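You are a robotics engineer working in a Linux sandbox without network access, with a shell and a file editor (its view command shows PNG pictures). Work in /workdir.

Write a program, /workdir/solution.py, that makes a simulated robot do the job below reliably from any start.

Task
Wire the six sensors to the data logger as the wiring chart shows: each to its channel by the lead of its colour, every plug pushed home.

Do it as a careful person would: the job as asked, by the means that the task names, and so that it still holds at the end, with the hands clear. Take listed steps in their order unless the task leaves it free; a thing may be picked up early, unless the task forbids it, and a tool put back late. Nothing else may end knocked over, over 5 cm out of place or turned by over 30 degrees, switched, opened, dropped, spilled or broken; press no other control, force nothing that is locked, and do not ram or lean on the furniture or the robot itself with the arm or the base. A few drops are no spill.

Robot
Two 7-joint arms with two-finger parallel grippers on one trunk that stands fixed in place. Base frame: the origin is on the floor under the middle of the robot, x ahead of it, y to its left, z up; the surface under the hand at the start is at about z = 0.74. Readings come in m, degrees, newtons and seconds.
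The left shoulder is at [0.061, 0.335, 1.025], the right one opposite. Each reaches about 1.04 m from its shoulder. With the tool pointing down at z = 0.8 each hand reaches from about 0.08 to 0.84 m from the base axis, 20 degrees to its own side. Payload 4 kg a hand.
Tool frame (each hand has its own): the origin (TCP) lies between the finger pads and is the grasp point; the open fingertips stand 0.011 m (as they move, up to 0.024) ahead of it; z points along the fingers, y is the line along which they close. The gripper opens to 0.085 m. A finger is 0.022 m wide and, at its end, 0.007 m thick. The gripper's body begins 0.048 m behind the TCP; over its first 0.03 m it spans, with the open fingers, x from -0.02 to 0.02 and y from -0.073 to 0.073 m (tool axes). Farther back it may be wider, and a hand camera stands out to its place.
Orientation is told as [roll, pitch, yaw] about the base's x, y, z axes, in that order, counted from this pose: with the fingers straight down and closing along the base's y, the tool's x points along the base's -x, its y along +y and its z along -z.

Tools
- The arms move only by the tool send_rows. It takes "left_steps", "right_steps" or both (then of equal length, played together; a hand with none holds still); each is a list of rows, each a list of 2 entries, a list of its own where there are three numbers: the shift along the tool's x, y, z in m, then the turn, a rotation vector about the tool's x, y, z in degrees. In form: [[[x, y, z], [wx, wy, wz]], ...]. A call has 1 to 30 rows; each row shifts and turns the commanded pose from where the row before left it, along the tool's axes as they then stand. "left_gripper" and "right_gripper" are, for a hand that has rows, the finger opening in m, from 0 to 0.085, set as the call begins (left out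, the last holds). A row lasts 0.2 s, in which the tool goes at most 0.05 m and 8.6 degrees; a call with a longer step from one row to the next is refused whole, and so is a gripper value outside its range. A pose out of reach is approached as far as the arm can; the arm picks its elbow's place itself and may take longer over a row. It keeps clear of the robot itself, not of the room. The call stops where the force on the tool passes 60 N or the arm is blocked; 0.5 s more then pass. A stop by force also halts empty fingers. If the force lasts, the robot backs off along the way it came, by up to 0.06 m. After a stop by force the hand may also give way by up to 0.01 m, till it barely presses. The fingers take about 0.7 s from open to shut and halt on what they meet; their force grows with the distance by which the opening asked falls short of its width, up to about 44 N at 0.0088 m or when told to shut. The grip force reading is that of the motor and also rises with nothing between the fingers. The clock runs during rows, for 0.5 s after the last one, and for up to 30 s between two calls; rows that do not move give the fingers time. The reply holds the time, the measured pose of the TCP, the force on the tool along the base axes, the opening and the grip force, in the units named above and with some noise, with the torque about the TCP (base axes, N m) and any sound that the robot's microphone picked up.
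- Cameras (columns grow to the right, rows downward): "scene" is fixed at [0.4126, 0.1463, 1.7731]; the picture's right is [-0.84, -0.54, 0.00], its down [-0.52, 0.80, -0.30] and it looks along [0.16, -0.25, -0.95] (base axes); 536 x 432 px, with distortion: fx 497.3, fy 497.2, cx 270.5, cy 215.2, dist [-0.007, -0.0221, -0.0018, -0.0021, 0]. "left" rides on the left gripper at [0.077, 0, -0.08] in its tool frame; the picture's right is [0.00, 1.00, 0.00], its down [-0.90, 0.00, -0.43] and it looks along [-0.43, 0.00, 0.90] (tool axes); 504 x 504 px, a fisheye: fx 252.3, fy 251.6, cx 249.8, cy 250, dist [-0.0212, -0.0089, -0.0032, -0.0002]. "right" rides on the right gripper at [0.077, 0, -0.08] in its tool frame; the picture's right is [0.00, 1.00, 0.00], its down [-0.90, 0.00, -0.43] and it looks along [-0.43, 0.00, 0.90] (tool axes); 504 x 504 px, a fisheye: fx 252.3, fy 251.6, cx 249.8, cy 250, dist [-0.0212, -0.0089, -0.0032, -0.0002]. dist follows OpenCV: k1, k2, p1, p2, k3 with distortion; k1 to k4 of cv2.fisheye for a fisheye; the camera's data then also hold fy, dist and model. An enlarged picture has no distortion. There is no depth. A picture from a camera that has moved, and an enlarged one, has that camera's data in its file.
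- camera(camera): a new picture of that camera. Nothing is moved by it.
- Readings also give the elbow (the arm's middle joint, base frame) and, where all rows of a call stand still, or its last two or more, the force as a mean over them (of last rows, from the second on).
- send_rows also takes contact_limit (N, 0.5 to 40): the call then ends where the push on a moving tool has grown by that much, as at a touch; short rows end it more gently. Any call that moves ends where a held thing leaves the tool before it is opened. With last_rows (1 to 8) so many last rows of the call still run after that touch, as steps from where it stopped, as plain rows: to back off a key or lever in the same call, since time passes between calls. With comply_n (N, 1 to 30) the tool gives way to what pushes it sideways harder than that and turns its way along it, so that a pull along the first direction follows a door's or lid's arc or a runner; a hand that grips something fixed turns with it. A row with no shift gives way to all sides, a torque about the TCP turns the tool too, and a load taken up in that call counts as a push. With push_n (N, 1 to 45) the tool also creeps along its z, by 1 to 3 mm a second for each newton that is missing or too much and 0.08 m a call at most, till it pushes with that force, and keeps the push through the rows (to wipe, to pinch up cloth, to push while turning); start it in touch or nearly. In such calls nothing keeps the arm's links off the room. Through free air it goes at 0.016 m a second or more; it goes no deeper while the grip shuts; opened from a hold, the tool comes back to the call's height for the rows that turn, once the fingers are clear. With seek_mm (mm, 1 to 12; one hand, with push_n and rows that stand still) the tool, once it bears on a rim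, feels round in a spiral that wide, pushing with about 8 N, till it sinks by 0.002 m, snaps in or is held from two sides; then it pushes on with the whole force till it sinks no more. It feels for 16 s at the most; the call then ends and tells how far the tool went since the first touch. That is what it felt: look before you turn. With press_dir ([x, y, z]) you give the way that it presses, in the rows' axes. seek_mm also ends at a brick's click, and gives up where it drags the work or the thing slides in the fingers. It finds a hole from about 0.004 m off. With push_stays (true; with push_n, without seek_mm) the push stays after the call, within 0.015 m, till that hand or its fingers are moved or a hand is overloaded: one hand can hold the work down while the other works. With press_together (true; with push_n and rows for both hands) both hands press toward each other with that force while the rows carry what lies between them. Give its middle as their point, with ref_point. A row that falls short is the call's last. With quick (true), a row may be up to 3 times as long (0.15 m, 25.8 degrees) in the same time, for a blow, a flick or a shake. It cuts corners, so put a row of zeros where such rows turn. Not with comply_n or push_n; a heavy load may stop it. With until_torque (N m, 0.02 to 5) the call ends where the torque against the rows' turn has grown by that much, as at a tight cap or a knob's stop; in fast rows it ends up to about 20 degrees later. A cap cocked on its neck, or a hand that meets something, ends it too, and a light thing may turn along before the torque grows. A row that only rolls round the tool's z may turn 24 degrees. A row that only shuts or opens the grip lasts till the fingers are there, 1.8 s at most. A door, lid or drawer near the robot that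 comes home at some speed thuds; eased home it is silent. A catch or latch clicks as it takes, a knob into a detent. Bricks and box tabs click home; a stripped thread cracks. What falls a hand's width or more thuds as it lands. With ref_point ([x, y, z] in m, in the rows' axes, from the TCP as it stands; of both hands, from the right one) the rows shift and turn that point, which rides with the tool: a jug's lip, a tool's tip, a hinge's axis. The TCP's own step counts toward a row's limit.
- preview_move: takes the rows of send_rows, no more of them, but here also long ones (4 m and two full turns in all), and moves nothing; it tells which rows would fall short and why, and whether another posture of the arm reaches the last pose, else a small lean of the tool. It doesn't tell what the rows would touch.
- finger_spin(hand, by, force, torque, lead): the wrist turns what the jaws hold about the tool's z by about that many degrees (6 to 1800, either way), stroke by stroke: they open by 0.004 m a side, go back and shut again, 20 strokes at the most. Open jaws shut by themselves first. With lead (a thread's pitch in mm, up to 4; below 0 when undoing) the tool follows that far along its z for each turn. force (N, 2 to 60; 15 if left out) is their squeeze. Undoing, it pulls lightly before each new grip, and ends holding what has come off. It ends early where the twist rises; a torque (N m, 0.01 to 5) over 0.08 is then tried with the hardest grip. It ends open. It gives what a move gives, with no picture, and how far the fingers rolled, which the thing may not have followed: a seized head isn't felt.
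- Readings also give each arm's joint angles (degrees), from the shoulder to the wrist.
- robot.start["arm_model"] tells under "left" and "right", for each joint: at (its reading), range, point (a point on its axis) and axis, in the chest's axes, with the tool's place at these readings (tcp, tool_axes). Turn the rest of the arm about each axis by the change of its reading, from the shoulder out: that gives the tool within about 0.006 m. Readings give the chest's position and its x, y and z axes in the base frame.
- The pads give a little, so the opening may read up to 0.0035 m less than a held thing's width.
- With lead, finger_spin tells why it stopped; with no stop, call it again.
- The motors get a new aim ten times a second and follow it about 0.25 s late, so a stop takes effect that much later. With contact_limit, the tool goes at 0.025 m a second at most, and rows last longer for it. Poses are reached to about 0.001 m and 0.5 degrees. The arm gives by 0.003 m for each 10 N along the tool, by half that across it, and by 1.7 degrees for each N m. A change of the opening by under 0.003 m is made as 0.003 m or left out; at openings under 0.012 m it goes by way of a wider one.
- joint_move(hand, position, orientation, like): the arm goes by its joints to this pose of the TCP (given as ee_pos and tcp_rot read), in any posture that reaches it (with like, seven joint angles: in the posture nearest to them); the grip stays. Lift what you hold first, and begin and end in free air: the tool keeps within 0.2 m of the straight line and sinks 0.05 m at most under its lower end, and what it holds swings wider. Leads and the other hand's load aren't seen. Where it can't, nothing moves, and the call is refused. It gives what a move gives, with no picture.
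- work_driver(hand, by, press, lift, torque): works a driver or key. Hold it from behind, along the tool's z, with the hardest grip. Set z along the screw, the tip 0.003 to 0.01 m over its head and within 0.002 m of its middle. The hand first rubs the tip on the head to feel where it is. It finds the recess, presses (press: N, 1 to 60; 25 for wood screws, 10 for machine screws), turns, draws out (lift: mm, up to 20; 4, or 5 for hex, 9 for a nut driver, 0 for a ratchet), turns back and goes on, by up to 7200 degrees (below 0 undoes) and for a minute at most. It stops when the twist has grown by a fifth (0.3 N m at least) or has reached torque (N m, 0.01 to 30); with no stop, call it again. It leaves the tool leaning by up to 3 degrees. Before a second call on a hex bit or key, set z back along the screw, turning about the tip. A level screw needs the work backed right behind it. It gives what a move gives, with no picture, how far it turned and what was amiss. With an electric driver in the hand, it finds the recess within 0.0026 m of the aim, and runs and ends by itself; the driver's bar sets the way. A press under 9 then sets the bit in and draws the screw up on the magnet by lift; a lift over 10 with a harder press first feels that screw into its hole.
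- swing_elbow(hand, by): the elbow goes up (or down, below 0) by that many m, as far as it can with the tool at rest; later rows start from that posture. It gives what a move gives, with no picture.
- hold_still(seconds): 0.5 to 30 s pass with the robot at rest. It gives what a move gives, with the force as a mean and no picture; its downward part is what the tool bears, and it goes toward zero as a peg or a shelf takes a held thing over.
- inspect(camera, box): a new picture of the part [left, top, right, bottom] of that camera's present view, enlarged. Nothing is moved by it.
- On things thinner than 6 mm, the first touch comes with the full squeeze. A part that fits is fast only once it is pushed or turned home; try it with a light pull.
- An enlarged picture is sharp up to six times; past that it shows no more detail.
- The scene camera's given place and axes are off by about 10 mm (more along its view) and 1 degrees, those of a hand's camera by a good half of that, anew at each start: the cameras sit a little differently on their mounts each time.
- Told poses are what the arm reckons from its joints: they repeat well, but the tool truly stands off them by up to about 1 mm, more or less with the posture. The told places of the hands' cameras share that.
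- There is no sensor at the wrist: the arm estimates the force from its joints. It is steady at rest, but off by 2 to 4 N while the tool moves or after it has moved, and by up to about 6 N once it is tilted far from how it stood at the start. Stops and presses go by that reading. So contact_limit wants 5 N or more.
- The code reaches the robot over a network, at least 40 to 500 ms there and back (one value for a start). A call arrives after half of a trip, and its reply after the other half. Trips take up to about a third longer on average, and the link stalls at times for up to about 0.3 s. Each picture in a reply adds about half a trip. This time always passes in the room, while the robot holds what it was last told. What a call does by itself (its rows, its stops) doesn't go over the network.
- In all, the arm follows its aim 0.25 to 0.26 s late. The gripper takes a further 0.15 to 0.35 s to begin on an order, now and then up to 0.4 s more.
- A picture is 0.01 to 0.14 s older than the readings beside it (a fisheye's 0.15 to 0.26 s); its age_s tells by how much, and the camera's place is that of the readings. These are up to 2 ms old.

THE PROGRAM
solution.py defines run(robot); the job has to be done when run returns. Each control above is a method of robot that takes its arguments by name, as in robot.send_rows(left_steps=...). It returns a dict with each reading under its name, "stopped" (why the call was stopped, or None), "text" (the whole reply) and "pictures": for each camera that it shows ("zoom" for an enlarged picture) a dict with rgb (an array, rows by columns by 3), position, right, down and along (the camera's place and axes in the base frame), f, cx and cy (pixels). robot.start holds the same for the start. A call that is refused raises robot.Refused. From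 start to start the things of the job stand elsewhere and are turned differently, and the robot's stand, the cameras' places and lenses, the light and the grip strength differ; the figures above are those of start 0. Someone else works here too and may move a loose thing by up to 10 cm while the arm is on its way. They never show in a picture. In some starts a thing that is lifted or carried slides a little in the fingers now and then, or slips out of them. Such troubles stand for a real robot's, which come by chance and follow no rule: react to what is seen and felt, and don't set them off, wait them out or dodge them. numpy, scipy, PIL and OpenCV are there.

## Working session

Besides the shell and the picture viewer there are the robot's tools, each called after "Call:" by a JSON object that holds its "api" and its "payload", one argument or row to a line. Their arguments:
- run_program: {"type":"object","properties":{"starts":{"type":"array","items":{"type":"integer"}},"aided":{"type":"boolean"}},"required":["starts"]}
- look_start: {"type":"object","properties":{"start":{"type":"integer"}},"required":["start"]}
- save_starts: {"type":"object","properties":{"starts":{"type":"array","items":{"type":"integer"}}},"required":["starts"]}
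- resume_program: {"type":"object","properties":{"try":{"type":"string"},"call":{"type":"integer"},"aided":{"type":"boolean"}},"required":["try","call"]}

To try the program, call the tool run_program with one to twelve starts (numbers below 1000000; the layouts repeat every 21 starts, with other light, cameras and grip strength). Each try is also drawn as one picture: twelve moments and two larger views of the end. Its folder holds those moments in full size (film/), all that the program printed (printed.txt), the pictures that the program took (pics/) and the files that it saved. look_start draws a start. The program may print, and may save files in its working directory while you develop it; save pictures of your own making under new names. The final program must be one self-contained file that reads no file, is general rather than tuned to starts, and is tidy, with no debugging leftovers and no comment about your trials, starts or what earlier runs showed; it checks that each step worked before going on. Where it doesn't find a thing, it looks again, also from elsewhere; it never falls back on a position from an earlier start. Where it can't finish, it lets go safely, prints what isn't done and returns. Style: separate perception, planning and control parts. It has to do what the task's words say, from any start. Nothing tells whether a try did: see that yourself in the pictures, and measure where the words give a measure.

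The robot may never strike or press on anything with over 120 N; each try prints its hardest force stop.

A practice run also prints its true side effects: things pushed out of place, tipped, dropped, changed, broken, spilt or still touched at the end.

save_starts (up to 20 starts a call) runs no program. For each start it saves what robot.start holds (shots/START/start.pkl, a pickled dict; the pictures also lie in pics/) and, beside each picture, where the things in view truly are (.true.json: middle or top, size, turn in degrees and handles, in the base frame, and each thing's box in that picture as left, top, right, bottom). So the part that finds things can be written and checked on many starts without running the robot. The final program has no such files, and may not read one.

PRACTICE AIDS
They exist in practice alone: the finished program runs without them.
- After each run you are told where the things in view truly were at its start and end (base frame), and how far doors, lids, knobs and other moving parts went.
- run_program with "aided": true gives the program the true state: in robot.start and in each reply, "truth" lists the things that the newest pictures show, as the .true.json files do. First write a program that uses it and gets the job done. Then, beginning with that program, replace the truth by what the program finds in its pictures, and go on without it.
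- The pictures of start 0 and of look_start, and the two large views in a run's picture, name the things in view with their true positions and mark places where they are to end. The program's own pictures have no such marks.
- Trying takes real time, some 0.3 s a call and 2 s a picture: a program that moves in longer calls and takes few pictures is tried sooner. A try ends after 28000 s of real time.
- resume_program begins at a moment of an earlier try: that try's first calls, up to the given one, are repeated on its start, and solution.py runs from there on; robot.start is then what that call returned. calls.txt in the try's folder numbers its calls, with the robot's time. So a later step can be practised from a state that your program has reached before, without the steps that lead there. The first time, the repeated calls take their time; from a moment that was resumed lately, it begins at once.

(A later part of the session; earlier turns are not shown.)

View /workdir/tmp/a.png

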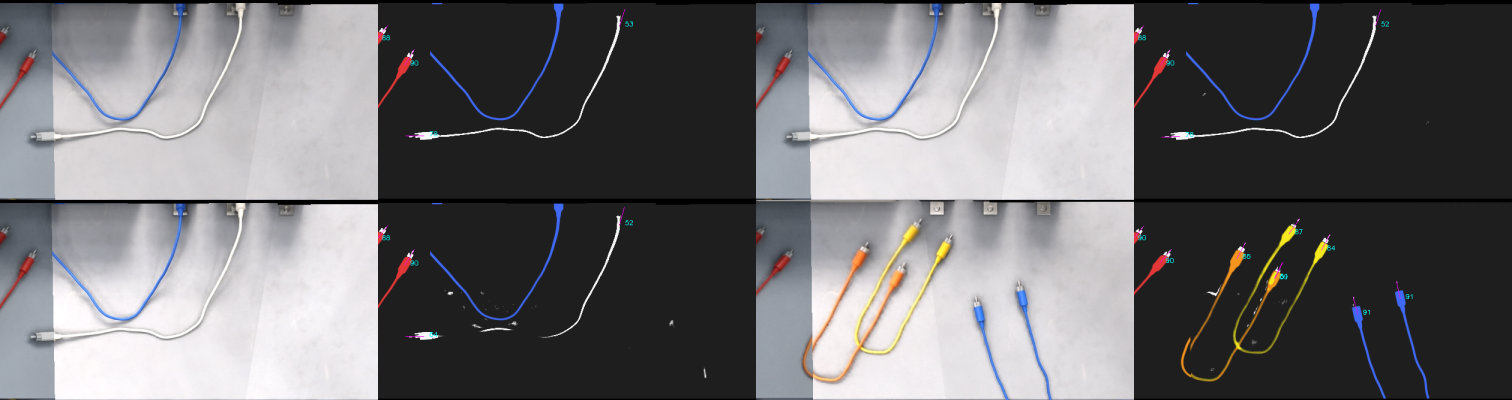

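```bash
cd /workdir && wc -l parts/*.py && cat parts/00_head.py parts/40_planning.py
```

```text
  186 parts/00_head.py
  212 parts/10_sockets.py
  124 parts/20_chart.py
  234 parts/30_table.py
  101 parts/35_held.py
  434 parts/40_planning.py
  156 parts/50_control.py
  338 parts/60_job.py
 1785 total
"""Wire six sensors to a data logger, as the wiring chart behind it shows.

The program surveys the sockets (which also calibrates the hand cameras) and reads
the chart. Then it maps the table anew before each move. A move either lays a plug
out of the way of other leads, or takes it to its socket, measures how it sits in
the fingers and pushes it home. A lead is lifted clear of the others before its
first plug goes in. At the end every socket is checked by eye.

Parts: geometry, perception, planning, control, and the job that ties them together.
Lengths are in metres and angles in degrees, in the base frame unless said otherwise.
"""
import itertools
from collections import Counter
from dataclasses import dataclass, replace

import cv2
import numpy as np
from scipy import ndimage
from scipy.optimize import least_squares, linear_sum_assignment
from scipy.spatial.transform import Rotation

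HANDS = ("left", "right")
SIDE = {"left": 1.0, "right": -1.0}
OTHER = {"left": "right", "right": "left"}
COLOURS = ("red", "orange", "yellow", "green", "blue", "white")

# The bench and its sockets.
TABLE_Z = 0.74
SOCKET_HEIGHT = 0.045
RING_RADIUS = {"channel": 0.0082, "sensor": 0.0103}
HOLE_RADIUS = 0.0033
BRACKET_DEPTH = 0.026

# A plug: places along its axis, from the middle of its coloured body, and radii.
PIN_TIP = 0.030
COLLAR_FRONT = 0.021
BODY_FRONT = 0.0121
SHOULDER = -0.0117
RELIEF_STEP = -0.0185
PLUG_TAIL = -0.0237
PLUG_RADIUS = 0.007
COLLAR_RADIUS = 0.00635
RELIEF_RADII = (0.003, 0.0037)
CABLE_RADIUS = 0.002
CABLE_LENGTH = 0.43

# The hand, in its tool frame.
FINGERTIP = 0.024
FINGER_HALF_WIDTH = 0.011
FINGER_THICKNESS = 0.007
CAMERA_MOUNT = np.array([0.077, 0.0, -0.08])
CAMERA_AXES = np.array([[0.0, 1.0, 0.0], [-0.902, 0.0, -0.4317], [-0.4317, 0.0, 0.902]]).T


# =============================================================================
# Geometry
# =============================================================================

TOOL_DOWN = np.diag([-1.0, 1.0, -1.0])
UP = np.array([0.0, 0.0, 1.0])


def unit(v):
    v = np.asarray(v, float)
    return v / np.linalg.norm(v, axis=-1, keepdims=True)


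def wrap(angle):
    return (angle + 180.0) % 360.0 - 180.0


def direction(heading):
    """The level unit vector of a heading."""
    a = np.radians(heading)
    return np.stack([np.cos(a), np.sin(a), np.zeros_like(a)], axis=-1)


def heading_of(v):
    return float(np.degrees(np.arctan2(v[1], v[0])))


def level_distance(a, b):
    return np.linalg.norm((a - b)[..., :2], axis=-1)


@dataclass
class Pose:
    """A tool pose. From pointing down it is pitched, rolled about the forward axis, then yawed."""
    position: np.ndarray
    yaw: float = 0.0
    pitch: float = 0.0
    roll: float = 0.0

    def __post_init__(self):
        self.position = np.array(self.position, float)

    @property
    def axes(self):
        return Rotation.from_euler("ZXY", [self.yaw, self.roll, self.pitch], degrees=True).as_matrix() @ TOOL_DOWN

    @classmethod
    def from_axes(cls, position, axes, near_yaw=0.0):
        yaw, roll, pitch = Rotation.from_matrix(axes @ TOOL_DOWN).as_euler("ZXY", degrees=True)
        return cls(position, near_yaw + wrap(yaw - near_yaw), pitch, roll)

    @classmethod
    def placing(cls, tool_point, at, yaw=0.0, pitch=0.0, roll=0.0):
        """The pose that puts a point of the tool at a place."""
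        pose = cls(at, yaw, pitch, roll)
        return pose.shifted(-pose.axes @ tool_point)

    def shifted(self, by):
        return replace(self, position=self.position + by)

    def at_height(self, z):
        return self.shifted(UP * (z - self.position[2]))

    def to_base(self, points):
        return np.asarray(points) @ self.axes.T + self.position

    def to_tool(self, points):
        return (np.asarray(points) - self.position) @ self.axes

    def angle_to(self, other):
        return float(np.linalg.norm([other.yaw - self.yaw, other.pitch - self.pitch, other.roll - self.roll]))

    def towards(self, other, part):
        return Pose(self.position + part * (other.position - self.position),
                    self.yaw + part * (other.yaw - self.yaw),
                    self.pitch + part * (other.pitch - self.pitch),
                    self.roll + part * (other.roll - self.roll))


class View:
    """A picture with its camera, corrected by the mount's error (a shift and a turn in camera axes)."""

    def __init__(self, picture, mount_error=np.zeros(6)):
        self.picture = picture
        self.rgb = picture["rgb"]
        told = np.stack([picture["right"], picture["down"], picture["along"]], axis=1)
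        self.position = picture["position"] + told @ mount_error[:3]
        self.axes = told @ Rotation.from_rotvec(mount_error[3:]).as_matrix()
        self.focal = np.array([picture["f"], picture.get("fy", picture["f"])])
        self.centre = np.array([picture["cx"], picture["cy"]])
        self.fisheye = picture["dist"] if picture.get("model") == "fisheye" else None

    def project(self, points):
        local = (np.asarray(points) - self.position) @ self.axes
        if self.fisheye is None:
            return local[..., :2] / np.maximum(local[..., 2:], 1e-6) * self.focal + self.centre
        off_axis = np.maximum(np.linalg.norm(local[..., :2], axis=-1, keepdims=True), 1e-9)
        angle = np.arctan2(off_axis, local[..., 2:])
        bent = angle * (1 + sum(k * angle ** (2 * i + 2) for i, k in enumerate(self.fisheye)))
        return local[..., :2] / off_axis * bent * self.focal + self.centre

    def rays(self, pixels):
        """Unit rays through the pixels of an enlarged (undistorted) picture."""
        flat = (np.asarray(pixels, float) - self.centre) / self.focal
        return unit(np.concatenate([flat, np.ones_like(flat[..., :1])], axis=-1) @ self.axes.T)

    def on_plane(self, pixels, point, normal):
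        rays = self.rays(pixels)
        return self.position + rays * (np.dot(point - self.position, normal) / (rays @ normal))[..., None]

    def covers(self, points, margin=1.0):
        pixels = self.project(points)
        return np.all((pixels >= margin) & (pixels <= np.array(self.rgb.shape[1::-1]) - 1 - margin), axis=-1)

    def sample(self, points, image=None):
        """The picture's values (or those of an image laid over it) at a 2-D array of points."""
        return sample(self.rgb.astype(np.float32) if image is None else image, self.project(points))


def sample(image, pixels):
    pixels = np.clip(pixels, -1e4, 1e4).astype(np.float32)
    return cv2.remap(image, pixels[..., 0], pixels[..., 1], cv2.INTER_LINEAR, borderMode=cv2.BORDER_REPLICATE)


def grid(origin, row_axis, rows, column_axis, columns):
    """Points origin + row * row_axis + column * column_axis."""
    return origin + rows[:, None, None] * row_axis + columns[None, :, None] * column_axis


def blur(image, sigma):
    return cv2.GaussianBlur(image, (0, 0), sigma)



# =============================================================================
# Planning: poses and paths
# =============================================================================

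PLUG_PITCH = -12.0
CABLE_PITCH = -4.0
PLUG_OPENING = 0.021
CABLE_OPENING = 0.014
TRAVEL_HEIGHT = 0.10
TRAVEL_LANE = 0.11
STANDOFF = 0.031
MOST_PUSH = 0.022

# A lead that hangs from the hand: how far behind and below the grasp its other end is, the height at which it is
# clear of the other leads, and how far the hand travels to lay it down again.
DROOP = 0.05
HANGING_LENGTH = 0.485
FREE_HEIGHT = 0.57
TRACK_LENGTH = 0.42


class Reach:
    """What the arms can reach, judged by where their wrists have to be."""

    def __init__(self, start):
        self.shoulder = {}
        for hand in HANDS:
            model = start["arm_model"][hand]
            shoulder, elbow, wrist = np.array(model["point"])[[1, 3, 5]]
            self.shoulder[hand] = start["chest position"] + shoulder @ np.array(start["chest axes"])
            links = [elbow - shoulder, wrist - elbow, model["tcp"] - wrist]
            self.upper_arm, self.forearm, self.tool = np.linalg.norm(links, axis=1)

    def to_wrist(self, hand, pose):
        return pose.to_base([0.0, 0.0, -self.tool]) - self.shoulder[hand]

    def stretches(self, hand, poses):
        """How far the arm has to stretch for each pose: 1 is a straight arm."""
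        return np.linalg.norm([self.to_wrist(hand, pose) for pose in poses], axis=1) / (self.upper_arm + self.forearm)

    def allows(self, hand, poses):
        stretches = self.stretches(hand, poses)
        return 0.35 < stretches.min() and stretches.max() < 0.98

    def hands_for(self, poses):
        """The hands that reach all of the poses, the more comfortable one first."""
        able = [hand for hand in HANDS if self.allows(hand, poses)]
        return sorted(able, key=lambda hand: self.stretches(hand, poses).max())

    def wrist_bend(self, hand, pose):
        """The angle between the forearm and the tool, with the elbow up and the tool pitched in the arm's plane."""
        way = self.to_wrist(hand, pose)
        span = np.linalg.norm(way)
        cosine = (span ** 2 + self.forearm ** 2 - self.upper_arm ** 2) / (2 * span * self.forearm)
        return 90.0 + np.degrees(np.arcsin(way[2] / span) - np.arccos(np.clip(cosine, -1.0, 1.0))) + pose.pitch


def viewing_pose(target, distance, yaw, pitch):
    """The pose whose camera looks straight at a point."""
    return Pose.placing(CAMERA_MOUNT + distance * CAMERA_AXES[:, 2], target, yaw, pitch)


def aside_pose(hand, busy_poses):
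    """Where an idle hand waits, well away from the other one's poses."""
    side = SIDE[hand]
    y = side * max(0.25, 0.38 + max(side * pose.position[1] for pose in busy_poses))
    return Pose([0.42, y, 1.1], side * 15.0)


def grasp_pose(row, point, yaw, pitch):
    """The pose with the fingertips on the table, on both sides of a point."""
    tilt = np.radians(pitch)
    height = row.table_z + FINGERTIP * np.cos(tilt) + FINGER_HALF_WIDTH * abs(np.sin(tilt))
    return Pose.placing(np.array([0.0, 0.0, (height - point[2]) / np.cos(tilt)]), point, yaw, pitch)


def usual_hold(row):
    """How a plug sits in the fingers when it is taken by its middle."""
    point = row.point(0.0, 0.0, PLUG_RADIUS)
    return Hold(grasp_pose(row, point, 0.0, PLUG_PITCH).to_tool(point), PLUG_PITCH)


def seat_pose(row, socket, hold, depth=0.0):
    """The pose that puts a held plug in line with a socket, so much deeper than home."""
    return Pose.placing(hold.centre, row.seat(socket, depth), row.heading, min(hold.pitch, -9.0))


def is_firm(hold):
    """Whether a plug sits well enough between the pads to be pushed in."""
    return -0.014 < hold.centre[0] < 0.006 and hold.centre[2] < FINGERTIP and -28.0 < hold.pitch < -4.0


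def raised(row, pose):
    return pose.at_height(max(pose.position[2], row.table_z + TRAVEL_HEIGHT))


def in_lane(row, pose):
    """A pose moved into the lane that runs along the row, above the plugs that are in."""
    return raised(row, pose).shifted(row.inward * (row.out(pose.position) - TRAVEL_LANE))


def route(row, start, goal):
    """Waypoints that keep off the table and the sockets: up, out, across, in and down."""
    first, last = (in_lane(row, pose) if row.out(pose.position) < TRAVEL_LANE else raised(row, pose)
                   for pose in (start, goal))
    return [raised(row, start), first, last, raised(row, goal), goal]


def hanging_pose(row, reach, hand, point, height):
    """The pose, at a height, from which a held lead hangs down to a point. It tilts no more than the arm needs."""
    yaw = row.heading + np.clip(wrap(heading_of(point - reach.shoulder[hand]) - row.heading), -45.0, 45.0)
    for pitch in np.arange(PLUG_PITCH, -65.0, -4.0):
        pose = Pose(point + DROOP * direction(yaw), yaw, pitch).at_height(row.table_z + height)
        if reach.stretches(hand, [pose])[0] < 0.94 and reach.wrist_bend(hand, pose) < 92.0:
            break
    return pose


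def lifting_route(row, reach, hand, start, track):
    """Waypoints that lift a lead by one plug until it hangs free of the others, and then lay it along a track."""
    under = row.point(np.clip(row.out(start.position) + DROOP, TRAVEL_LANE + DROOP, 0.2), row.left(start.position))
    tip, bend, end = track
    stops = [(under, 0.35), (under, FREE_HEIGHT), ((under + tip) / 2, FREE_HEIGHT), (tip, FREE_HEIGHT),
             (tip, HANGING_LENGTH), (bend, (HANGING_LENGTH + TRAVEL_HEIGHT) / 2)]
    return [raised(row, start), *(hanging_pose(row, reach, hand, point, height) for point, height in stops),
            in_lane(row, Pose(end, row.heading, PLUG_PITCH))]


def hand_outline():
    """Points on the lower outline of the hand with its fingers a little open, in the tool frame."""
    def ring(front, back, half_width, z):
        corners = np.array([[front, -half_width, z], [front, half_width, z],
                            [back, half_width, z], [back, -half_width, z]])
        return np.linspace(corners, np.roll(corners, 1, axis=0), 12).reshape(-1, 3)

    levels = [ring(-0.011, 0.011, 0.018, FINGERTIP), ring(-0.012, 0.012, 0.02, -0.015),
              ring(-0.018, 0.018, 0.042, -0.03), ring(-0.018, 0.018, 0.066, -0.075)]
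    fingers = [np.linspace(low, high, 6).reshape(-1, 3) for low, high in zip(levels, levels[1:])]
    return np.vstack(fingers + [ring(-0.056, 0.03, 0.035, -0.082), ring(0.07, 0.10, 0.025, -0.08),
                                ring(-0.056, 0.085, 0.045, -0.125)])


def clear_of_row(row, points):
    """Whether points stand clear above the logger, the sensors and the plugs that are in."""
    out, left, height = row.out(points), row.left(points), points[:, 2] - row.table_z
    blocks = [(0.0, np.inf, 0.0, 0.10)]
    for socket in row.sockets:
        middle = row.left(socket.position)
        if socket.kind == "sensor":
            blocks += [(middle, 0.012, BRACKET_DEPTH, 0.006),
                       (middle, 0.03, -0.014, 0.15), (middle, 0.012, -0.021, 0.185)]
        if socket.filled:
            blocks.append((middle, PLUG_RADIUS, COLLAR_FRONT - PLUG_TAIL, SOCKET_HEIGHT + PLUG_RADIUS))
    margin = 0.004
    return not np.any([(np.abs(left - middle) < half_width + margin) & (out < front + margin) & (height < top + margin)
                       for middle, half_width, front, top in blocks])


HAND_OUTLINE = hand_outline()


def hand_is_clear(row, pose):
    return clear_of_row(row, pose.to_base(HAND_OUTLINE))


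def poses_to_look_down(row, reach, hand, point):
    """Poses that put a hand's camera straight above a point, the best first."""
    for height, turn in itertools.product((0.23, 0.29), (0.0, 45.0, -45.0, 90.0, -90.0)):
        pose = Pose.placing(CAMERA_MOUNT, point + height * UP, row.heading + SIDE[hand] * turn)
        if reach.allows(hand, [pose]) and hand_is_clear(row, pose.shifted(-0.015 * UP)):
            yield pose


# =============================================================================
# Planning: which plug next
# =============================================================================
# A wired lead hangs in an arc before its sockets. A loose lead that got under such an arc would snag on it,
# so plugs that lie in an arc's way are first laid out of it, and the leads are ordered to need little of that.

COVERED_WITHIN = 0.025
LAID_CLEAR_BY = 0.055


@dataclass
class Errand:
    """A loose plug that is to go into a socket, or else out of the way of the leads of some colours."""
    plug: Plug
    other_end: np.ndarray
    socket: Socket = None
    tracks: list = None
    gives_way_to: tuple = ()


def outside_arc(row, colour, points):
    """How far points lie outside the arc that a lead will hang in once it is wired (below 0: inside)."""
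    a, b = (row.seat(socket, PLUG_TAIL) for socket in row.of_colour(colour)[::-1])
    t = np.linspace(0.0, 1.0, 80)[:, None]
    arcs = [a + (b - a) * t * t * (3 - 2 * t) - row.inward * depth * 4 * t * (1 - t)
            for depth in np.arange(0.04, 0.24, 0.01)]
    arc = min(arcs, key=lambda arc: abs(level_distance(arc[1:], arc[:-1]).sum() + 0.02 - CABLE_LENGTH))
    inside = row.out(points) < np.interp(row.left(points), row.left(arc), row.out(arc), left=0.0, right=0.0)
    return level_distance(points[..., None, :], arc).min(axis=-1) * np.where(inside, -1.0, 1.0)


def other_end_of(row, lead, plug):
    """Where a lead's cable ends, on the far side from one of its plugs."""
    ends = [other.point(PLUG_TAIL) for other in lead.plugs if other is not plug]
    return (ends + [row.seat(socket, PLUG_TAIL) for socket in row.of_colour(lead.colour) if socket.filled])[0]


def best_orders(row, leads):
    """For each lead, the least troublesome order that begins with it: (trouble, order, plugs that it would cover)."""
    covered, trouble = {}, {}
    for first, later in itertools.permutations(leads, 2):
        too_late = len(first.plugs) == 1 and first.colour in later.under
        covered[first, later] = {plug for plug in later.plugs
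                                 if outside_arc(row, first.colour, plug.position) < COVERED_WITHIN and not too_late}
        trouble[first, later] = 1.5 * (later.colour in first.under) + 4.0 * (len(later.plugs) < len(first.plugs))

    def total(order):
        pairs = list(itertools.combinations(order, 2))
        return len(set().union(*(covered[pair] for pair in pairs))) + sum(trouble[pair] for pair in pairs)

    for first in leads:
        order = min((order for order in itertools.permutations(leads) if order[0] is first), key=total)
        yield total(order), order, set().union(*(covered[first, later] for later in order[1:]))


def wiring_errands(row, reach, table, lead):
    """Each way to put one of a lead's plugs in, with a cost for a poor track or for handing the lead over."""
    for socket in [socket for socket in row.of_colour(lead.colour) if not socket.filled]:
        tracks = free_tracks(row, table, socket) if len(lead.plugs) == 2 else [(0.0, None)]
        for plug in lead.plugs:
            errand = Errand(plug, other_end_of(row, lead, plug), socket, tracks)
            pose = grasp_pose(row, plug.position, plug.heading, PLUG_PITCH)
            costs = [cost for cost, _, _ in wiring_routes(row, reach, errand, pose)]
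            yield min(costs + [tracks[0][0] + 0.7]), errand


def possible_errands(row, reach, table, leads):
    """Everything that could be done next, each with a cost."""
    blocked = {plug: not any(grasp.on_plug for grasp in free_grasps(row, table, plug))
               for lead in leads for plug in lead.plugs}
    for trouble, order, in_the_way in best_orders(row, leads):
        for place, lead in enumerate(order):
            earlier = tuple(other.colour for other in order[:place])
            for plug in [plug for plug in lead.plugs if plug in in_the_way]:
                yield (trouble + 0.1 * blocked[plug] + 0.2 * len(lead.under),
                       Errand(plug, other_end_of(row, lead, plug), gives_way_to=earlier))
        for cost, errand in wiring_errands(row, reach, table, order[0]):
            yield trouble + 3.0 * len(in_the_way) + cost + 0.8 * blocked[errand.plug], errand


def choose_errand(row, reach, table, leads, tried):
    """The best errand. One that was tried before costs more, above all if the plug still lies where it did."""
    def penalty(errand):
        return sum(2.0 if level_distance(errand.plug.position, old.plug.position) < 0.015 else 0.05 for old in tried
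                   if old.plug.colour == errand.plug.colour and old.socket is errand.socket)

    return min(possible_errands(row, reach, table, leads), key=lambda option: option[0] + penalty(option[1]))[1]


# =============================================================================
# Planning: how to take a plug, and where to lay it
# =============================================================================

@dataclass
class Grasp:
    """Where to close the fingers on a lead: on a plug's body, or else on the cable behind it."""
    point: np.ndarray
    pose: Pose
    drawn_back: Pose
    behind: float
    backwards: bool

    @property
    def on_plug(self):
        return self.behind < -SHOULDER

    @property
    def opening(self):
        return PLUG_OPENING if self.on_plug else CABLE_OPENING


@dataclass
class Move:
    """A grasp by a hand, and the waypoints that follow: on the way to the socket, or else those of a landing."""
    hand: str
    grasp: Grasp
    waypoints: list
    cost: float
    wires: bool


def fingers_have_room(table, colour, grasp):
    """Whether nothing but the lead itself lies under or between the fingers."""
    half_width = grasp.opening / 2 + FINGER_THICKNESS + 0.002
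    along, across = np.arange(-0.017, 0.0131, 0.001), np.arange(-half_width, half_width + 0.0001, 0.001)
    own, others = (table.patch(layer, grasp.point, grasp.pose.yaw, along, across) > 0.5
                   for layer in (table.shares[colour], table.others[colour]))
    beside = np.abs(across) > (PLUG_RADIUS if grasp.on_plug else RELIEF_RADII[1]) + 0.0025
    short_of_collar = (along < grasp.behind + 0.006)[:, None]
    return ((own & beside) | (others & (beside | short_of_collar))).sum() < 12


def grasps_along(row, table, plug):
    """The places where the hand can get at a plug or its cable, the best first.

    A plug that points away from the row may be beyond the wrist's turn, and can also be taken backwards.
    """
    places = []
    if plug.score > 0.6:
        places += [(plug.point(-behind), plug.heading, behind, PLUG_PITCH) for behind in (0.002, 0.008)]
    cable = table.cable_of(plug, 0.1)
    for i in range(1, len(cable) - 2):
        if table.at(table.shares[plug.colour], cable[i - 1:i + 2]).min() > 0.4:
            heading = heading_of(cable[max(0, i - 2)] - cable[i + 2])
            places.append((cable[i], heading, i * TRACE_STEP - PLUG_TAIL, CABLE_PITCH))
    for point, heading, behind, pitch in places:
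        for backwards in (False, True) if abs(wrap(heading - row.heading)) > 100.0 else (False,):
            pose = grasp_pose(row, point, wrap(heading + 180.0 * backwards), pitch)
            drawn_back = pose.shifted(0.008 * UP - (behind + PIN_TIP) * direction(heading))
            if not hand_is_clear(row, drawn_back):
                drawn_back = pose.shifted(0.008 * UP - PIN_TIP * row.inward)
            if hand_is_clear(row, pose):
                yield Grasp(point, pose, drawn_back, behind, backwards)


def free_grasps(row, table, plug):
    return (grasp for grasp in grasps_along(row, table, plug) if fingers_have_room(table, plug.colour, grasp))


def room_from(table, taken):
    """How far each place on the table is from the places that are taken, and from the table's edges."""
    return ndimage.distance_transform_edt(table.seen & ~taken) * table.step


def crowding(table, room, centres, headings, wanted):
    """A cost for plugs that would lie at places with too little room for the fingers, or with less than is wanted."""
    lengthwise = centres[:, None] + direction(headings)[:, None] * np.arange(-0.025, 0.026, 0.01)[:, None]
    least = table.at(room, lengthwise).min(axis=1)
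    return 12.0 * np.maximum(0.028 - least, 0.0) + 3.0 * np.maximum(wanted - least, 0.0)


def free_tracks(row, table, socket):
    """Tracks to lay a hanging lead along on its way to a socket, as (cost, points), the best first.

    A track begins on free table, toward the lead's other socket, and bends outward as far as its length asks.
    """
    side = np.sign(sum(row.left(other.position) - row.left(socket.position) for other in row.of_colour(socket.colour)))
    end = row.point(TRAVEL_LANE + DROOP, row.left(socket.position))
    tips = grid(row.point(0.0, row.left(socket.position)), -row.inward, np.arange(0.12, row.table_depth - 0.05, 0.02),
                side * row.leftward, np.arange(0.2, TRACK_LENGTH, 0.02)).reshape(-1, 3)
    bulges = np.sqrt(np.maximum(TRACK_LENGTH ** 2 - level_distance(tips, end) ** 2, 0.0)) / 2
    bends = (tips + end) / 2 + side * np.cross(UP, unit(tips - end)) * bulges[:, None]
    headings = np.array([heading_of(way) for way in tips - bends])
    room = room_from(table, table.others[socket.colour] > 0.4)
    cost = (2.0 * crowding(table, room, tips - PIN_TIP * direction(headings), headings, 0.06) + 0.5 * bulges
            + 10.0 * np.maximum(row.out(bends) - row.table_depth, 0.0)
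            + 0.01 * np.maximum(np.abs(wrap(headings - row.heading)) - 80.0, 0.0))
    return [(cost[i], np.array([tips[i], bends[i], end])) for i in np.argsort(cost)[:40]]


def wiring_routes(row, reach, errand, start):
    """For each hand that can bring a plug from a pose to its socket: (cost, hand, waypoints), the best first."""
    hold, routes = usual_hold(row), []
    before, deepest = (seat_pose(row, errand.socket, hold, depth) for depth in (-STANDOFF, MOST_PUSH))
    for hand in reach.hands_for([start, raised(row, start), raised(row, before), deepest]):
        for cost, track in errand.tracks:
            waypoints = [start] if track is None else lifting_route(row, reach, hand, start, track)
            if reach.allows(hand, waypoints):
                routes.append((cost, hand, waypoints))
                break
    return sorted(routes, key=lambda option: option[0])


def stays_behind(table, plug):
    """Where something stays on the table when a plug is lifted a little."""
    own = table.shares[plug.colour] > 0.4
    lifted = np.vstack([plug.point(0.01), plug.position, plug.point(-0.01), table.cable_of(plug, 0.2)])
    own[own] = level_distance(table.points[own][:, None], lifted).min(axis=1) > 0.012
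    return own | (table.others[plug.colour] > 0.4)


def landing(row, reach, table, errand, hand, grasp, near):
    """The move that lays the errand's plug on a free spot near a point, as the errand needs. None if there is none."""
    spots = grid(row.point(0.0, 0.0, PLUG_RADIUS), -row.inward, np.arange(0.09, row.table_depth - 0.075, 0.01),
                 row.leftward, np.arange(-0.5, 0.501, 0.01)).reshape(-1, 3)
    cost = level_distance(spots, near) + 6.0 * np.maximum(level_distance(spots, errand.other_end) - 0.33, 0.0)
    if errand.socket is not None:
        cost += 0.3 * np.abs(row.left(spots) - row.left(errand.socket.position))
    else:
        sides = np.sign(row.left(np.vstack([near, spots])) - row.left(errand.other_end))
        cost += 0.25 * (sides[1:] != sides[0])
    for colour in errand.gives_way_to:
        cost += 5.0 * np.maximum(LAID_CLEAR_BY - outside_arc(row, colour, spots), 0.0)
    spots, cost, turns = np.repeat(spots, 3, axis=0), np.repeat(cost, 3), np.tile([0.0, -25.0, 25.0], len(spots))
    headings = row.heading + turns + (np.copysign(85.0, wrap(errand.plug.heading - row.heading)) if grasp.backwards
                                      else np.clip(140.0 * (row.left(spots) - row.left(errand.other_end)), -45.0, 45.0))
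    room = room_from(table, stays_behind(table, errand.plug))
    cost += crowding(table, room, spots, headings, 0.04) + 0.001 * np.abs(turns)
    for i in np.argsort(cost):
        ahead, yaw = direction(headings[i]), wrap(headings[i] + 180.0 * grasp.backwards)
        pose = grasp_pose(row, spots[i] - grasp.behind * ahead, yaw, grasp.pose.pitch)
        # A plug is laid with a forward stroke, which straightens its cable; a cable the other way, for its plug.
        stroke = min(0.08, row.table_depth - 0.03 - row.out(spots[i])) if grasp.on_plug else -0.03
        waypoints = [pose.shifted(0.025 * UP - stroke * ahead), pose.shifted(0.001 * UP)]
        lying = grasp_pose(row, spots[i], headings[i], PLUG_PITCH)
        if (reach.allows(hand, [raised(row, waypoints[0]), *waypoints])
                and (errand.socket is None or wiring_routes(row, reach, errand, lying))):
            return Move(hand, grasp, waypoints, cost[i], wires=False)
    return None


def path_after_grasp(row, errand, move):
    """All the poses that the hand passes once it has the lead."""
    if move.wires:
        deepest = seat_pose(row, errand.socket, usual_hold(row), MOST_PUSH)
        return move.waypoints + route(row, move.waypoints[-1], deepest)
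    return route(row, move.grasp.drawn_back, move.waypoints[0]) + move.waypoints


def possible_moves(row, reach, table, errand, grasps):
    """Ways to get on with an errand, the best first."""
    for grasp in grasps:
        hands = reach.hands_for([grasp.pose, grasp.drawn_back, raised(row, grasp.pose)])
        if errand.socket is not None and grasp.on_plug and not grasp.backwards:
            for cost, hand, waypoints in wiring_routes(row, reach, errand, grasp.drawn_back):
                if hand in hands:
                    yield Move(hand, grasp, waypoints, cost, wires=True)
        landings = (landing(row, reach, table, errand, hand, grasp, errand.plug.position) for hand in hands)
        yield from sorted(filter(None, landings), key=lambda move: move.cost)
```

```bash
cd /workdir && cat parts/30_table.py
```

```text
# =============================================================================
# Perception: leads on the table
# =============================================================================

SURE_PLUG = 0.7
TRACE_STEP = 0.005


@dataclass(eq=False)
class Plug:
    """A plug that lies loose: the middle of its body, and where its pin points."""
    colour: str
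    position: np.ndarray
    heading: float
    score: float = 0.0

    def point(self, along):
        return self.position + along * direction(self.heading)


@dataclass(eq=False)
class Lead:
    """A lead with its loose plugs, and the colours that lie on top of it."""
    colour: str
    plugs: list
    under: set


def find_table_edge(row, views):
    """How far the table reaches out in front of the sockets."""
    outs = np.arange(0.22, 0.44, 0.002)
    points = grid(row.point(0.0, 0.0), -row.inward, outs, row.leftward, np.arange(-0.45, 0.45, 0.005))
    steps = []
    for view in views:
        shade = np.log(view.sample(points).mean(axis=2) + 10.0)
        change = np.abs(ndimage.gaussian_filter1d(shade, 1.0, axis=0, order=1)) * view.covers(points)
        steps.append(change[:, view.covers(points[len(outs) // 2])])
    profile = np.median(np.hstack(steps), axis=1)
    edges = (profile == ndimage.maximum_filter1d(profile, 7)) & (profile >= min(0.025, profile.max()))
    return float(outs[edges.argmax()])


def white_share(image, ground):
    """How far each pixel is of the white lead, which is brighter and warmer than the table unless it is overexposed."""
    relative = image / ground
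    red, blue = relative[..., 0], relative[..., 2]
    headroom = np.clip(255.0 / ground[..., 0] - 1.02, 0.04, 0.25)
    brightness = np.clip((red - 1.02) / headroom, 0.0, 1.0)
    warmth = np.clip(np.maximum((red - blue) / 0.04, (image[..., 0] - 232.0) / 12.0), 0.0, 1.0)
    tint = np.maximum(0.95 - blue, np.ptp(relative, axis=-1) - 0.4)
    return brightness * warmth * np.clip(1.0 - tint / 0.08, 0.0, 1.0)


def lead_shares(image, on_table, step):
    """How far each pixel of a picture of the table shows each lead."""
    image = blur(image, 0.0005 / step)
    table = np.median(image[on_table], axis=0)
    bare = on_table & (np.ptp(image / table, axis=-1) < 0.22)
    stride = max(1, int(round(0.003 / step)))
    nearest = ndimage.distance_transform_edt(~bare[::stride, ::stride], return_distances=False, return_indices=True)
    filled = np.clip(image[::stride, ::stride][tuple(nearest)], 1, 255).astype(np.uint8)
    ground = cv2.resize(blur(cv2.medianBlur(filled, 15).astype(np.float32), 1.0), image.shape[1::-1])
    shares = colour_shares(image / ground)
    for share in shares.values():
        clear = share[on_table & (share > 0.35)]
        if clear.size * step ** 2 > 0.0002:
            share /= np.percentile(clear, 85)
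    shares["white"] = white_share(image, ground)
    return {colour: (np.clip(2.5 * share - 0.75, 0.0, 1.0) * on_table).astype(np.float32)
            for colour, share in shares.items()}


def plug_template():
    """Places around a plug (along, across), weighted by whether its colour is expected there."""
    half_length = BODY_FRONT + 0.001
    along, across = (a.ravel() for a in np.meshgrid(np.arange(-0.042, 0.040, 0.001), np.arange(-0.012, 0.0121, 0.001)))
    side = np.abs(across)
    body, tail = np.abs(along) <= half_length, along < -half_length - 0.002
    taper = np.interp(along, [PLUG_TAIL, -half_length], [CABLE_RADIUS, 0.0042])
    regions = [(body & (side < PLUG_RADIUS), 0.65),
               (tail & (side <= taper), 0.35),
               (body & (side > PLUG_RADIUS + 0.0005), -0.45),
               (tail & (along > -0.03) & (side > taper + 0.0015) & (side < 0.009), -0.4),
               ((along > half_length + 0.002) & (along < COLLAR_FRONT + 0.002) & (side < PLUG_RADIUS), -0.12),
               ((along > PIN_TIP + 0.002) & (side < 0.004), -0.15)]
    weights = sum(region * weight / region.sum() for region, weight in regions)
    return np.column_stack([along, across])[weights != 0], weights[weights != 0]


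class TableMap:
    """Where each lead's colour lies on the table, as seen from above by one or more views."""

    TEMPLATE, WEIGHTS = plug_template()

    def __init__(self, row, views, out_range, left_range, step):
        self.row, self.views, self.step = row, views, step
        self.origin = row.point(out_range[0], left_range[1], PLUG_RADIUS)
        self.axes = np.stack([-row.leftward, -row.inward], axis=1)
        self.points = grid(self.origin, -row.inward, np.arange(0, np.ptp(out_range), step),
                           -row.leftward, np.arange(0, np.ptp(left_range), step))
        self.shares = {colour: np.zeros(self.points.shape[:2], np.float32) for colour in COLOURS}
        nearest = np.full(self.points.shape[:2], np.inf)
        outs = row.out(self.points)
        for view in views:
            seen = view.covers(self.points) & (outs > 0.003) & (outs < row.table_depth - 0.004)
            for part in ndimage.find_objects(seen.astype(int)):
                distance = np.where(seen[part], np.linalg.norm(self.points[part] - view.position, axis=-1), np.inf)
                for colour, share in lead_shares(view.sample(self.points[part]), seen[part], step).items():
                    np.copyto(self.shares[colour][part], share, where=distance < nearest[part])
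                nearest[part] = np.minimum(nearest[part], distance)
        self.shares["white"] *= outs > BRACKET_DEPTH
        self.seen = np.isfinite(nearest)
        self.others = {colour: np.max([self.shares[other] for other in COLOURS if other != colour], axis=0)
                       for colour in COLOURS}

    def at(self, layer, points):
        pixels = (np.asarray(points) - self.origin) @ self.axes / self.step
        return ndimage.map_coordinates(layer, [pixels[..., 1], pixels[..., 0]], order=1)

    def patch(self, layer, point, heading, along, across):
        """A layer's values on a grid around a point: rows along the heading, columns across it."""
        return self.at(layer, grid(point, direction(heading), along, direction(heading + 90.0), across))

    def appears_at(self, point):
        """Where something that is above the table shows in the map."""
        eye = min((view.position for view in self.views), key=lambda eye: np.linalg.norm(eye - point))
        return eye + (point - eye) * (self.origin[2] - eye[2]) / (point[2] - eye[2])

    def find_plugs(self, colour):
        """The likeliest loose plugs of a colour, best first."""
        own = self.shares[colour]
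        evidence = np.maximum(own, 0.45 * self.others[colour])
        thick = blur(own, 0.0045 / self.step)
        peaks = (thick == ndimage.maximum_filter(thick, int(0.012 / self.step))) & (thick > 0.4)
        order = np.argsort(-thick[peaks])[:10]
        taken = [self.appears_at(self.row.seat(socket, along)) for socket in self.row.of_colour(colour)
                 if socket.filled for along in (0.0, SHOULDER, PLUG_TAIL)]
        fits = [self._fit_plug(colour, evidence, point) for point in self.points[peaks][order]]
        plugs = []
        for plug in sorted(fits, key=lambda fit: -fit.score):
            ahead = self.patch(own, plug.position, plug.heading, np.arange(0.016, 0.05, 0.004), np.arange(-8, 9) / 1000)
            runs_on = ahead.max(axis=1).min() > 0.5 and plug.score < SURE_PLUG
            if plug.score > 0.45 and not runs_on and all(level_distance(plug.position, p) > 0.0125 for p in taken):
                plugs.append(plug if plug.score > SURE_PLUG else self._away_from_cable(plug))
                taken.append(plug.position)
        return plugs

    def _away_from_cable(self, plug):
        """A doubtful plug, turned round if its cable is seen to leave by the front."""
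        turned = replace(plug, heading=wrap(plug.heading + 180.0), score=min(plug.score, 0.5))
        return turned if len(self.cable_of(turned, 0.05)) > len(self.cable_of(plug, 0.05)) + 3 else plug

    def find_again(self, plug):
        """A plug of an earlier map as this one shows it, or else as it was, with no score."""
        distances = {other: level_distance(other.position, plug.position) for other in self.find_plugs(plug.colour)}
        near = [other for other, distance in distances.items() if distance < 0.025]
        return min(near, key=distances.get, default=replace(plug, score=0.0))

    def _fit_plug(self, colour, evidence, near):
        def scores(trials):
            """Each trial is a shift in x and y (mm) and a heading."""
            cos, sin = np.cos(np.radians(trials[:, 2:])), np.sin(np.radians(trials[:, 2:]))
            along, across = self.TEMPLATE.T
            points = np.stack([near[0] + trials[:, :1] / 1000 + cos * along - sin * across,
                               near[1] + trials[:, 1:2] / 1000 + sin * along + cos * across], axis=-1)
            return sample(evidence, (points - self.origin[:2]) @ self.axes[:2] / self.step) @ self.WEIGHTS

        trials = np.array([[*(shift * direction(h)[:2]), h] for h in range(0, 360, 10) for shift in range(-9, 10, 3)])
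        best = trials[scores(trials).argmax()]
        pattern = np.array(list(itertools.product((-2, -1, 0, 1, 2), repeat=3))) * [1.0, 1.0, 3.0]
        for scale in (1.0, 0.5, 0.25, 0.12):
            trials = best + scale * pattern
            best = trials[scores(trials).argmax()]
        return Plug(colour, near + np.append(best[:2] / 1000, 0.0), float(wrap(best[2])), float(scores(best[None])[0]))

    def trace(self, colour, start, heading, length):
        """Follow a cable from a point, also where it passes under others. Returns points TRACE_STEP apart."""
        own, others = (blur(layer, 0.001 / self.step) for layer in (self.shares[colour], self.others[colour]))
        gain = np.maximum(np.sqrt(own), 0.35 * others) - 0.4
        turns = np.arange(-24.0, 25.0, 4.0)
        paths, headings, totals = start[None, None], np.array([heading]), np.zeros(1)
        best, best_total = paths[0], 0.0
        while paths.shape[1] < min(length / TRACE_STEP, len(best) + 10):
            parents, turn = np.repeat(np.arange(len(paths)), len(turns)), np.tile(turns, len(paths))
            headings = headings[parents] + turn
            ends = paths[parents, -1] + TRACE_STEP * direction(headings)
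            retraced = (level_distance(paths[parents, :-4], ends[:, None]) < 0.0035).any(axis=1)
            totals = totals[parents] + np.where(retraced, -0.2, self.at(gain, ends)) - (turn / 45.0) ** 2
            order = np.argsort(-totals)
            cells = np.round(np.column_stack([ends[order, :2] / 0.0015, headings[order] / 8.0]))
            kept = order[np.sort(np.unique(cells, axis=0, return_index=True)[1])[:60]]
            paths = np.concatenate([paths[parents[kept]], ends[kept, None]], axis=1)
            headings, totals = headings[kept], totals[kept]
            if totals[0] > best_total:
                best, best_total = paths[0], totals[0]
        return best

    def cable_of(self, plug, length=CABLE_LENGTH + 0.04):
        return self.trace(plug.colour, plug.point(PLUG_TAIL), plug.heading + 180.0, length)

    def colours_over(self, colour, cable):
        """The colours that hide a stretch of a traced cable."""
        points = np.linspace(cable[:-1], cable[1:], 5, endpoint=False).reshape(-1, 3)
        shares = np.array([self.at(self.shares[other], points) for other in COLOURS])
        stretches, count = ndimage.label(shares.max(axis=0) > shares[COLOURS.index(colour)] + 0.3)
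        return {COLOURS[shares[:, stretches == i + 1].sum(axis=1).argmax()] for i in range(count)
                if (stretches == i + 1).sum() > 1}

    def find_lead(self, colour):
        """A lead that has a loose end, or None if it isn't seen. A hidden plug is taken to be where its cable ends."""
        filled = [socket for socket in self.row.of_colour(colour) if socket.filled]
        found, loose = self.find_plugs(colour), 2 - len(filled)
        plugs = found[:loose]
        if not filled and not plugs:
            return None
        if len(plugs) < loose or plugs[-1].score < SURE_PLUG:
            cable = self.cable_of(Plug(colour, self.appears_at(self.row.seat(filled[0], SHOULDER)), self.row.heading)
                                  if filled else plugs[0])
            if len(cable) > 3 and (len(plugs) < loose or len(cable) * TRACE_STEP > 0.8 * CABLE_LENGTH):
                at_end = [plug for plug in found[loose - 1:] if level_distance(plug.position, cable[-1]) < 0.04]
                plugs[loose - 1:] = at_end[:1] or [Plug(colour, cable[-1], heading_of(cable[-1] - cable[-4]))]
        if len(plugs) < loose:
            return None
        return Lead(colour, plugs, set().union(*(self.colours_over(colour, self.cable_of(plug)) for plug in plugs)))

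    def offset_of(self, colour, point, heading):
        """The sideways shift from a point to the middle of the lead that runs by it. None if it doesn't."""
        across = np.arange(-0.0105, 0.0106, 0.0005)
        own = self.patch(self.shares[colour], point, heading, np.arange(-0.006, 0.0061, 0.001), across)
        if np.median(own[:, np.abs(across) < 0.005].max(axis=1)) < 0.5:
            return None
        return direction(heading + 90.0) * float(own.sum(axis=0) @ across / own.sum())
```

```bash
cd /workdir && cat parts/50_control.py
```

```text
# =============================================================================
# Control
# =============================================================================

MAX_ROWS = 30
WIDE_OPEN = 0.085
RELEASE_OPENING = 0.024
TOUCH_FORCE = 8.0
SNAG_FORCE = 12.0
PLUG_WIDTHS = (0.012, 0.0148)
CABLE_WIDTHS = (0.0008, 0.0085)
LIMBER_POSTURE = [-70.0, 35.0, -90.0, 78.0, -145.0, -100.0, -25.0]


class Arms:
    """Both arms: moves along waypoints, the grippers, and the hand cameras."""

    def __init__(self, robot):
        self.robot = robot
        self.reading = robot.start
        self.lens = {hand: robot.start["pictures"][hand] for hand in HANDS}
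        self.mount_error = {hand: np.zeros(6) for hand in HANDS}
        self.aim = {hand: Pose(np.zeros(3)) for hand in HANDS}
        self.aim = {hand: self.pose(hand) for hand in HANDS}
        self.grip = {hand: WIDE_OPEN for hand in HANDS}
        self.heard = Counter()

    def pose(self, hand):
        axes = Rotation.from_euler("xyz", self.reading[hand + "_tcp_rot"], degrees=True).as_matrix() @ TOOL_DOWN
        return Pose.from_axes(self.reading[hand + "_ee_pos"], axes, self.aim[hand].yaw)

    def opening(self, hand):
        return self.reading[hand + "_opening"]

    @staticmethod
    def _steps(start, waypoints, step, turn):
        """The poses, one a row, that lead through the waypoints."""
        poses = [start]
        for goal in waypoints:
            last = poses[-1]
            count = int(np.ceil(max(np.linalg.norm(goal.position - last.position) / step, last.angle_to(goal) / turn)))
            poses += [last.towards(goal, (i + 1) / count) for i in range(count)]
        return poses

    @staticmethod
    def _rows(poses):
        return [[a.to_tool(b.position).tolist(),
                 Rotation.from_matrix(a.axes.T @ b.axes).as_rotvec(degrees=True).tolist()]
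                for a, b in zip(poses, poses[1:])]

    def _tracks(self, paths, step, turn, settle=0):
        tracks = {hand: self._steps(self.aim[hand], path, step, turn) for hand, path in paths.items()}
        length = max(2, max(len(track) for track in tracks.values()) + settle)
        return {hand: track + track[-1:] * (length - len(track)) for hand, track in tracks.items()}

    def can_follow(self, paths):
        """Whether each hand could go through its waypoints."""
        tracks = self._tracks(paths, 0.5, 60.0)
        try:
            reply = self.robot.preview_move(**{hand + "_steps": self._rows(track) for hand, track in tracks.items()})
        except self.robot.Refused:
            return False
        return "fall short" not in reply["text"]

    def move(self, paths, step=0.045, turn=8.0, settle=0, grip=None, **options):
        """Move each hand through its waypoints. Returns whether that ran without a stop."""
        tracks = self._tracks(paths, step, turn, settle)
        if grip is not None:
            self.grip.update({hand: grip for hand in paths})
            options.update({hand + "_gripper": grip for hand in paths})
        for first in range(0, max(len(track) for track in tracks.values()) - 1, MAX_ROWS):
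            pieces = {hand: track[first:first + MAX_ROWS + 1] for hand, track in tracks.items()}
            self.reading = self.robot.send_rows(
                **{hand + "_steps": self._rows(piece) for hand, piece in pieces.items()}, **options)
            self.heard.update(sound for sound in ("snap", "pop") if sound in str(self.reading.get("heard")))
            self.aim.update({hand: piece[-1] for hand, piece in pieces.items()})
            if self.reading["stopped"]:
                self.aim.update({hand: self.pose(hand) for hand in paths})
                return False
        return True

    def go(self, paths, **options):
        """Move through free air and come to rest. Returns whether every hand arrived."""
        for _ in range(2):
            if not self.move(paths, settle=2, **options):
                return False
            self.aim.update({hand: self.pose(hand) for hand in paths})
            paths = {hand: path[-1:] for hand, path in paths.items()
                     if np.linalg.norm(self.aim[hand].position - path[-1].position) > 0.004
                     or self.aim[hand].angle_to(path[-1]) > 2.5}
            if not paths:
                return True
        return False

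    def is_limber(self, hand):
        """Whether an arm has its elbow out and its wrist turned over, which lets the hand turn far to both sides."""
        angles = self.reading[hand + "_joint angles"]
        return angles[1] > 5.0 and -160.0 < angles[2] < 10.0 and angles[4] < -60.0

    def limber_up(self, hand, pose):
        """Go to a pose in free air by the joints, into that posture."""
        orientation = Rotation.from_matrix(pose.axes @ TOOL_DOWN).as_euler("xyz", degrees=True)
        try:
            self.reading = self.robot.joint_move(hand=hand, position=pose.position.tolist(),
                                                 orientation=orientation.tolist(), like=LIMBER_POSTURE)
        except self.robot.Refused:
            return
        self.aim[hand] = self.pose(hand)

    def carry(self, hand, waypoints):
        """Move a held lead. Returns False if it snags or is lost."""
        return self.go({hand: waypoints}, step=0.02, contact_limit=SNAG_FORCE)

    def lower(self, hand, pose):
        """Go down to a pose, or to a touch before it. Returns how far above it the hand ends."""
        self.move({hand: [pose]}, step=0.004, settle=1, contact_limit=TOUCH_FORCE)
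        return self.pose(hand).position[2] - pose.position[2]

    def shut(self, hand):
        self.move({hand: []}, grip=0.0, settle=3)

    def holds(self, hand, widths):
        return widths[0] < self.opening(hand) < widths[1]

    def let_go(self, hand, height):
        """Unload the arm, open the fingers and go straight up. If a cable hangs on, go back and work it off."""
        start = self.pose(hand)
        top = start.at_height(max(height, start.position[2]))
        for opening, turn in ((RELEASE_OPENING, 0.0), (0.05, 0.0), (CABLE_OPENING, 40.0), (CABLE_OPENING, -40.0)):
            self.move({hand: [start]}, step=0.005)
            self.move({hand: []}, grip=opening, settle=3)
            if self.carry(hand, [replace(top, yaw=top.yaw + turn)]):
                break

    def push(self, hand, home, inward):
        """Push a held plug toward its home pose, harder and harder until it snaps in. Returns whether it did."""
        snaps = self.heard["snap"]
        for depth in np.linspace(0.002, MOST_PUSH, 5):
            unstopped = self.move({hand: [home.shifted(inward * depth)]}, step=0.002, settle=1)
            if self.heard["snap"] > snaps or not unstopped:
                break
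        return self.heard["snap"] > snaps

    def look(self, hand, points):
        """An enlarged picture by a hand's camera that takes in the points."""
        pose = self.pose(hand)
        right, down, along = (pose.axes @ CAMERA_AXES).T
        lens = dict(self.lens[hand], position=pose.to_base(CAMERA_MOUNT), right=right, down=down, along=along)
        pixels = View(lens, self.mount_error[hand]).project(points).reshape(-1, 2)
        limit = np.array(lens["rgb"].shape[1::-1])
        low, high = np.clip(pixels.min(axis=0), 0, limit), np.clip(pixels.max(axis=0), 0, limit)
        size = np.maximum(high - low, 40)
        low = np.clip((low + high - size) / 2, 0, limit - size)
        box = [int(v) for v in np.round([*low, *(low + size)])]
        return View(self.robot.inspect(camera=hand, box=box)["pictures"]["zoom"], self.mount_error[hand])
```

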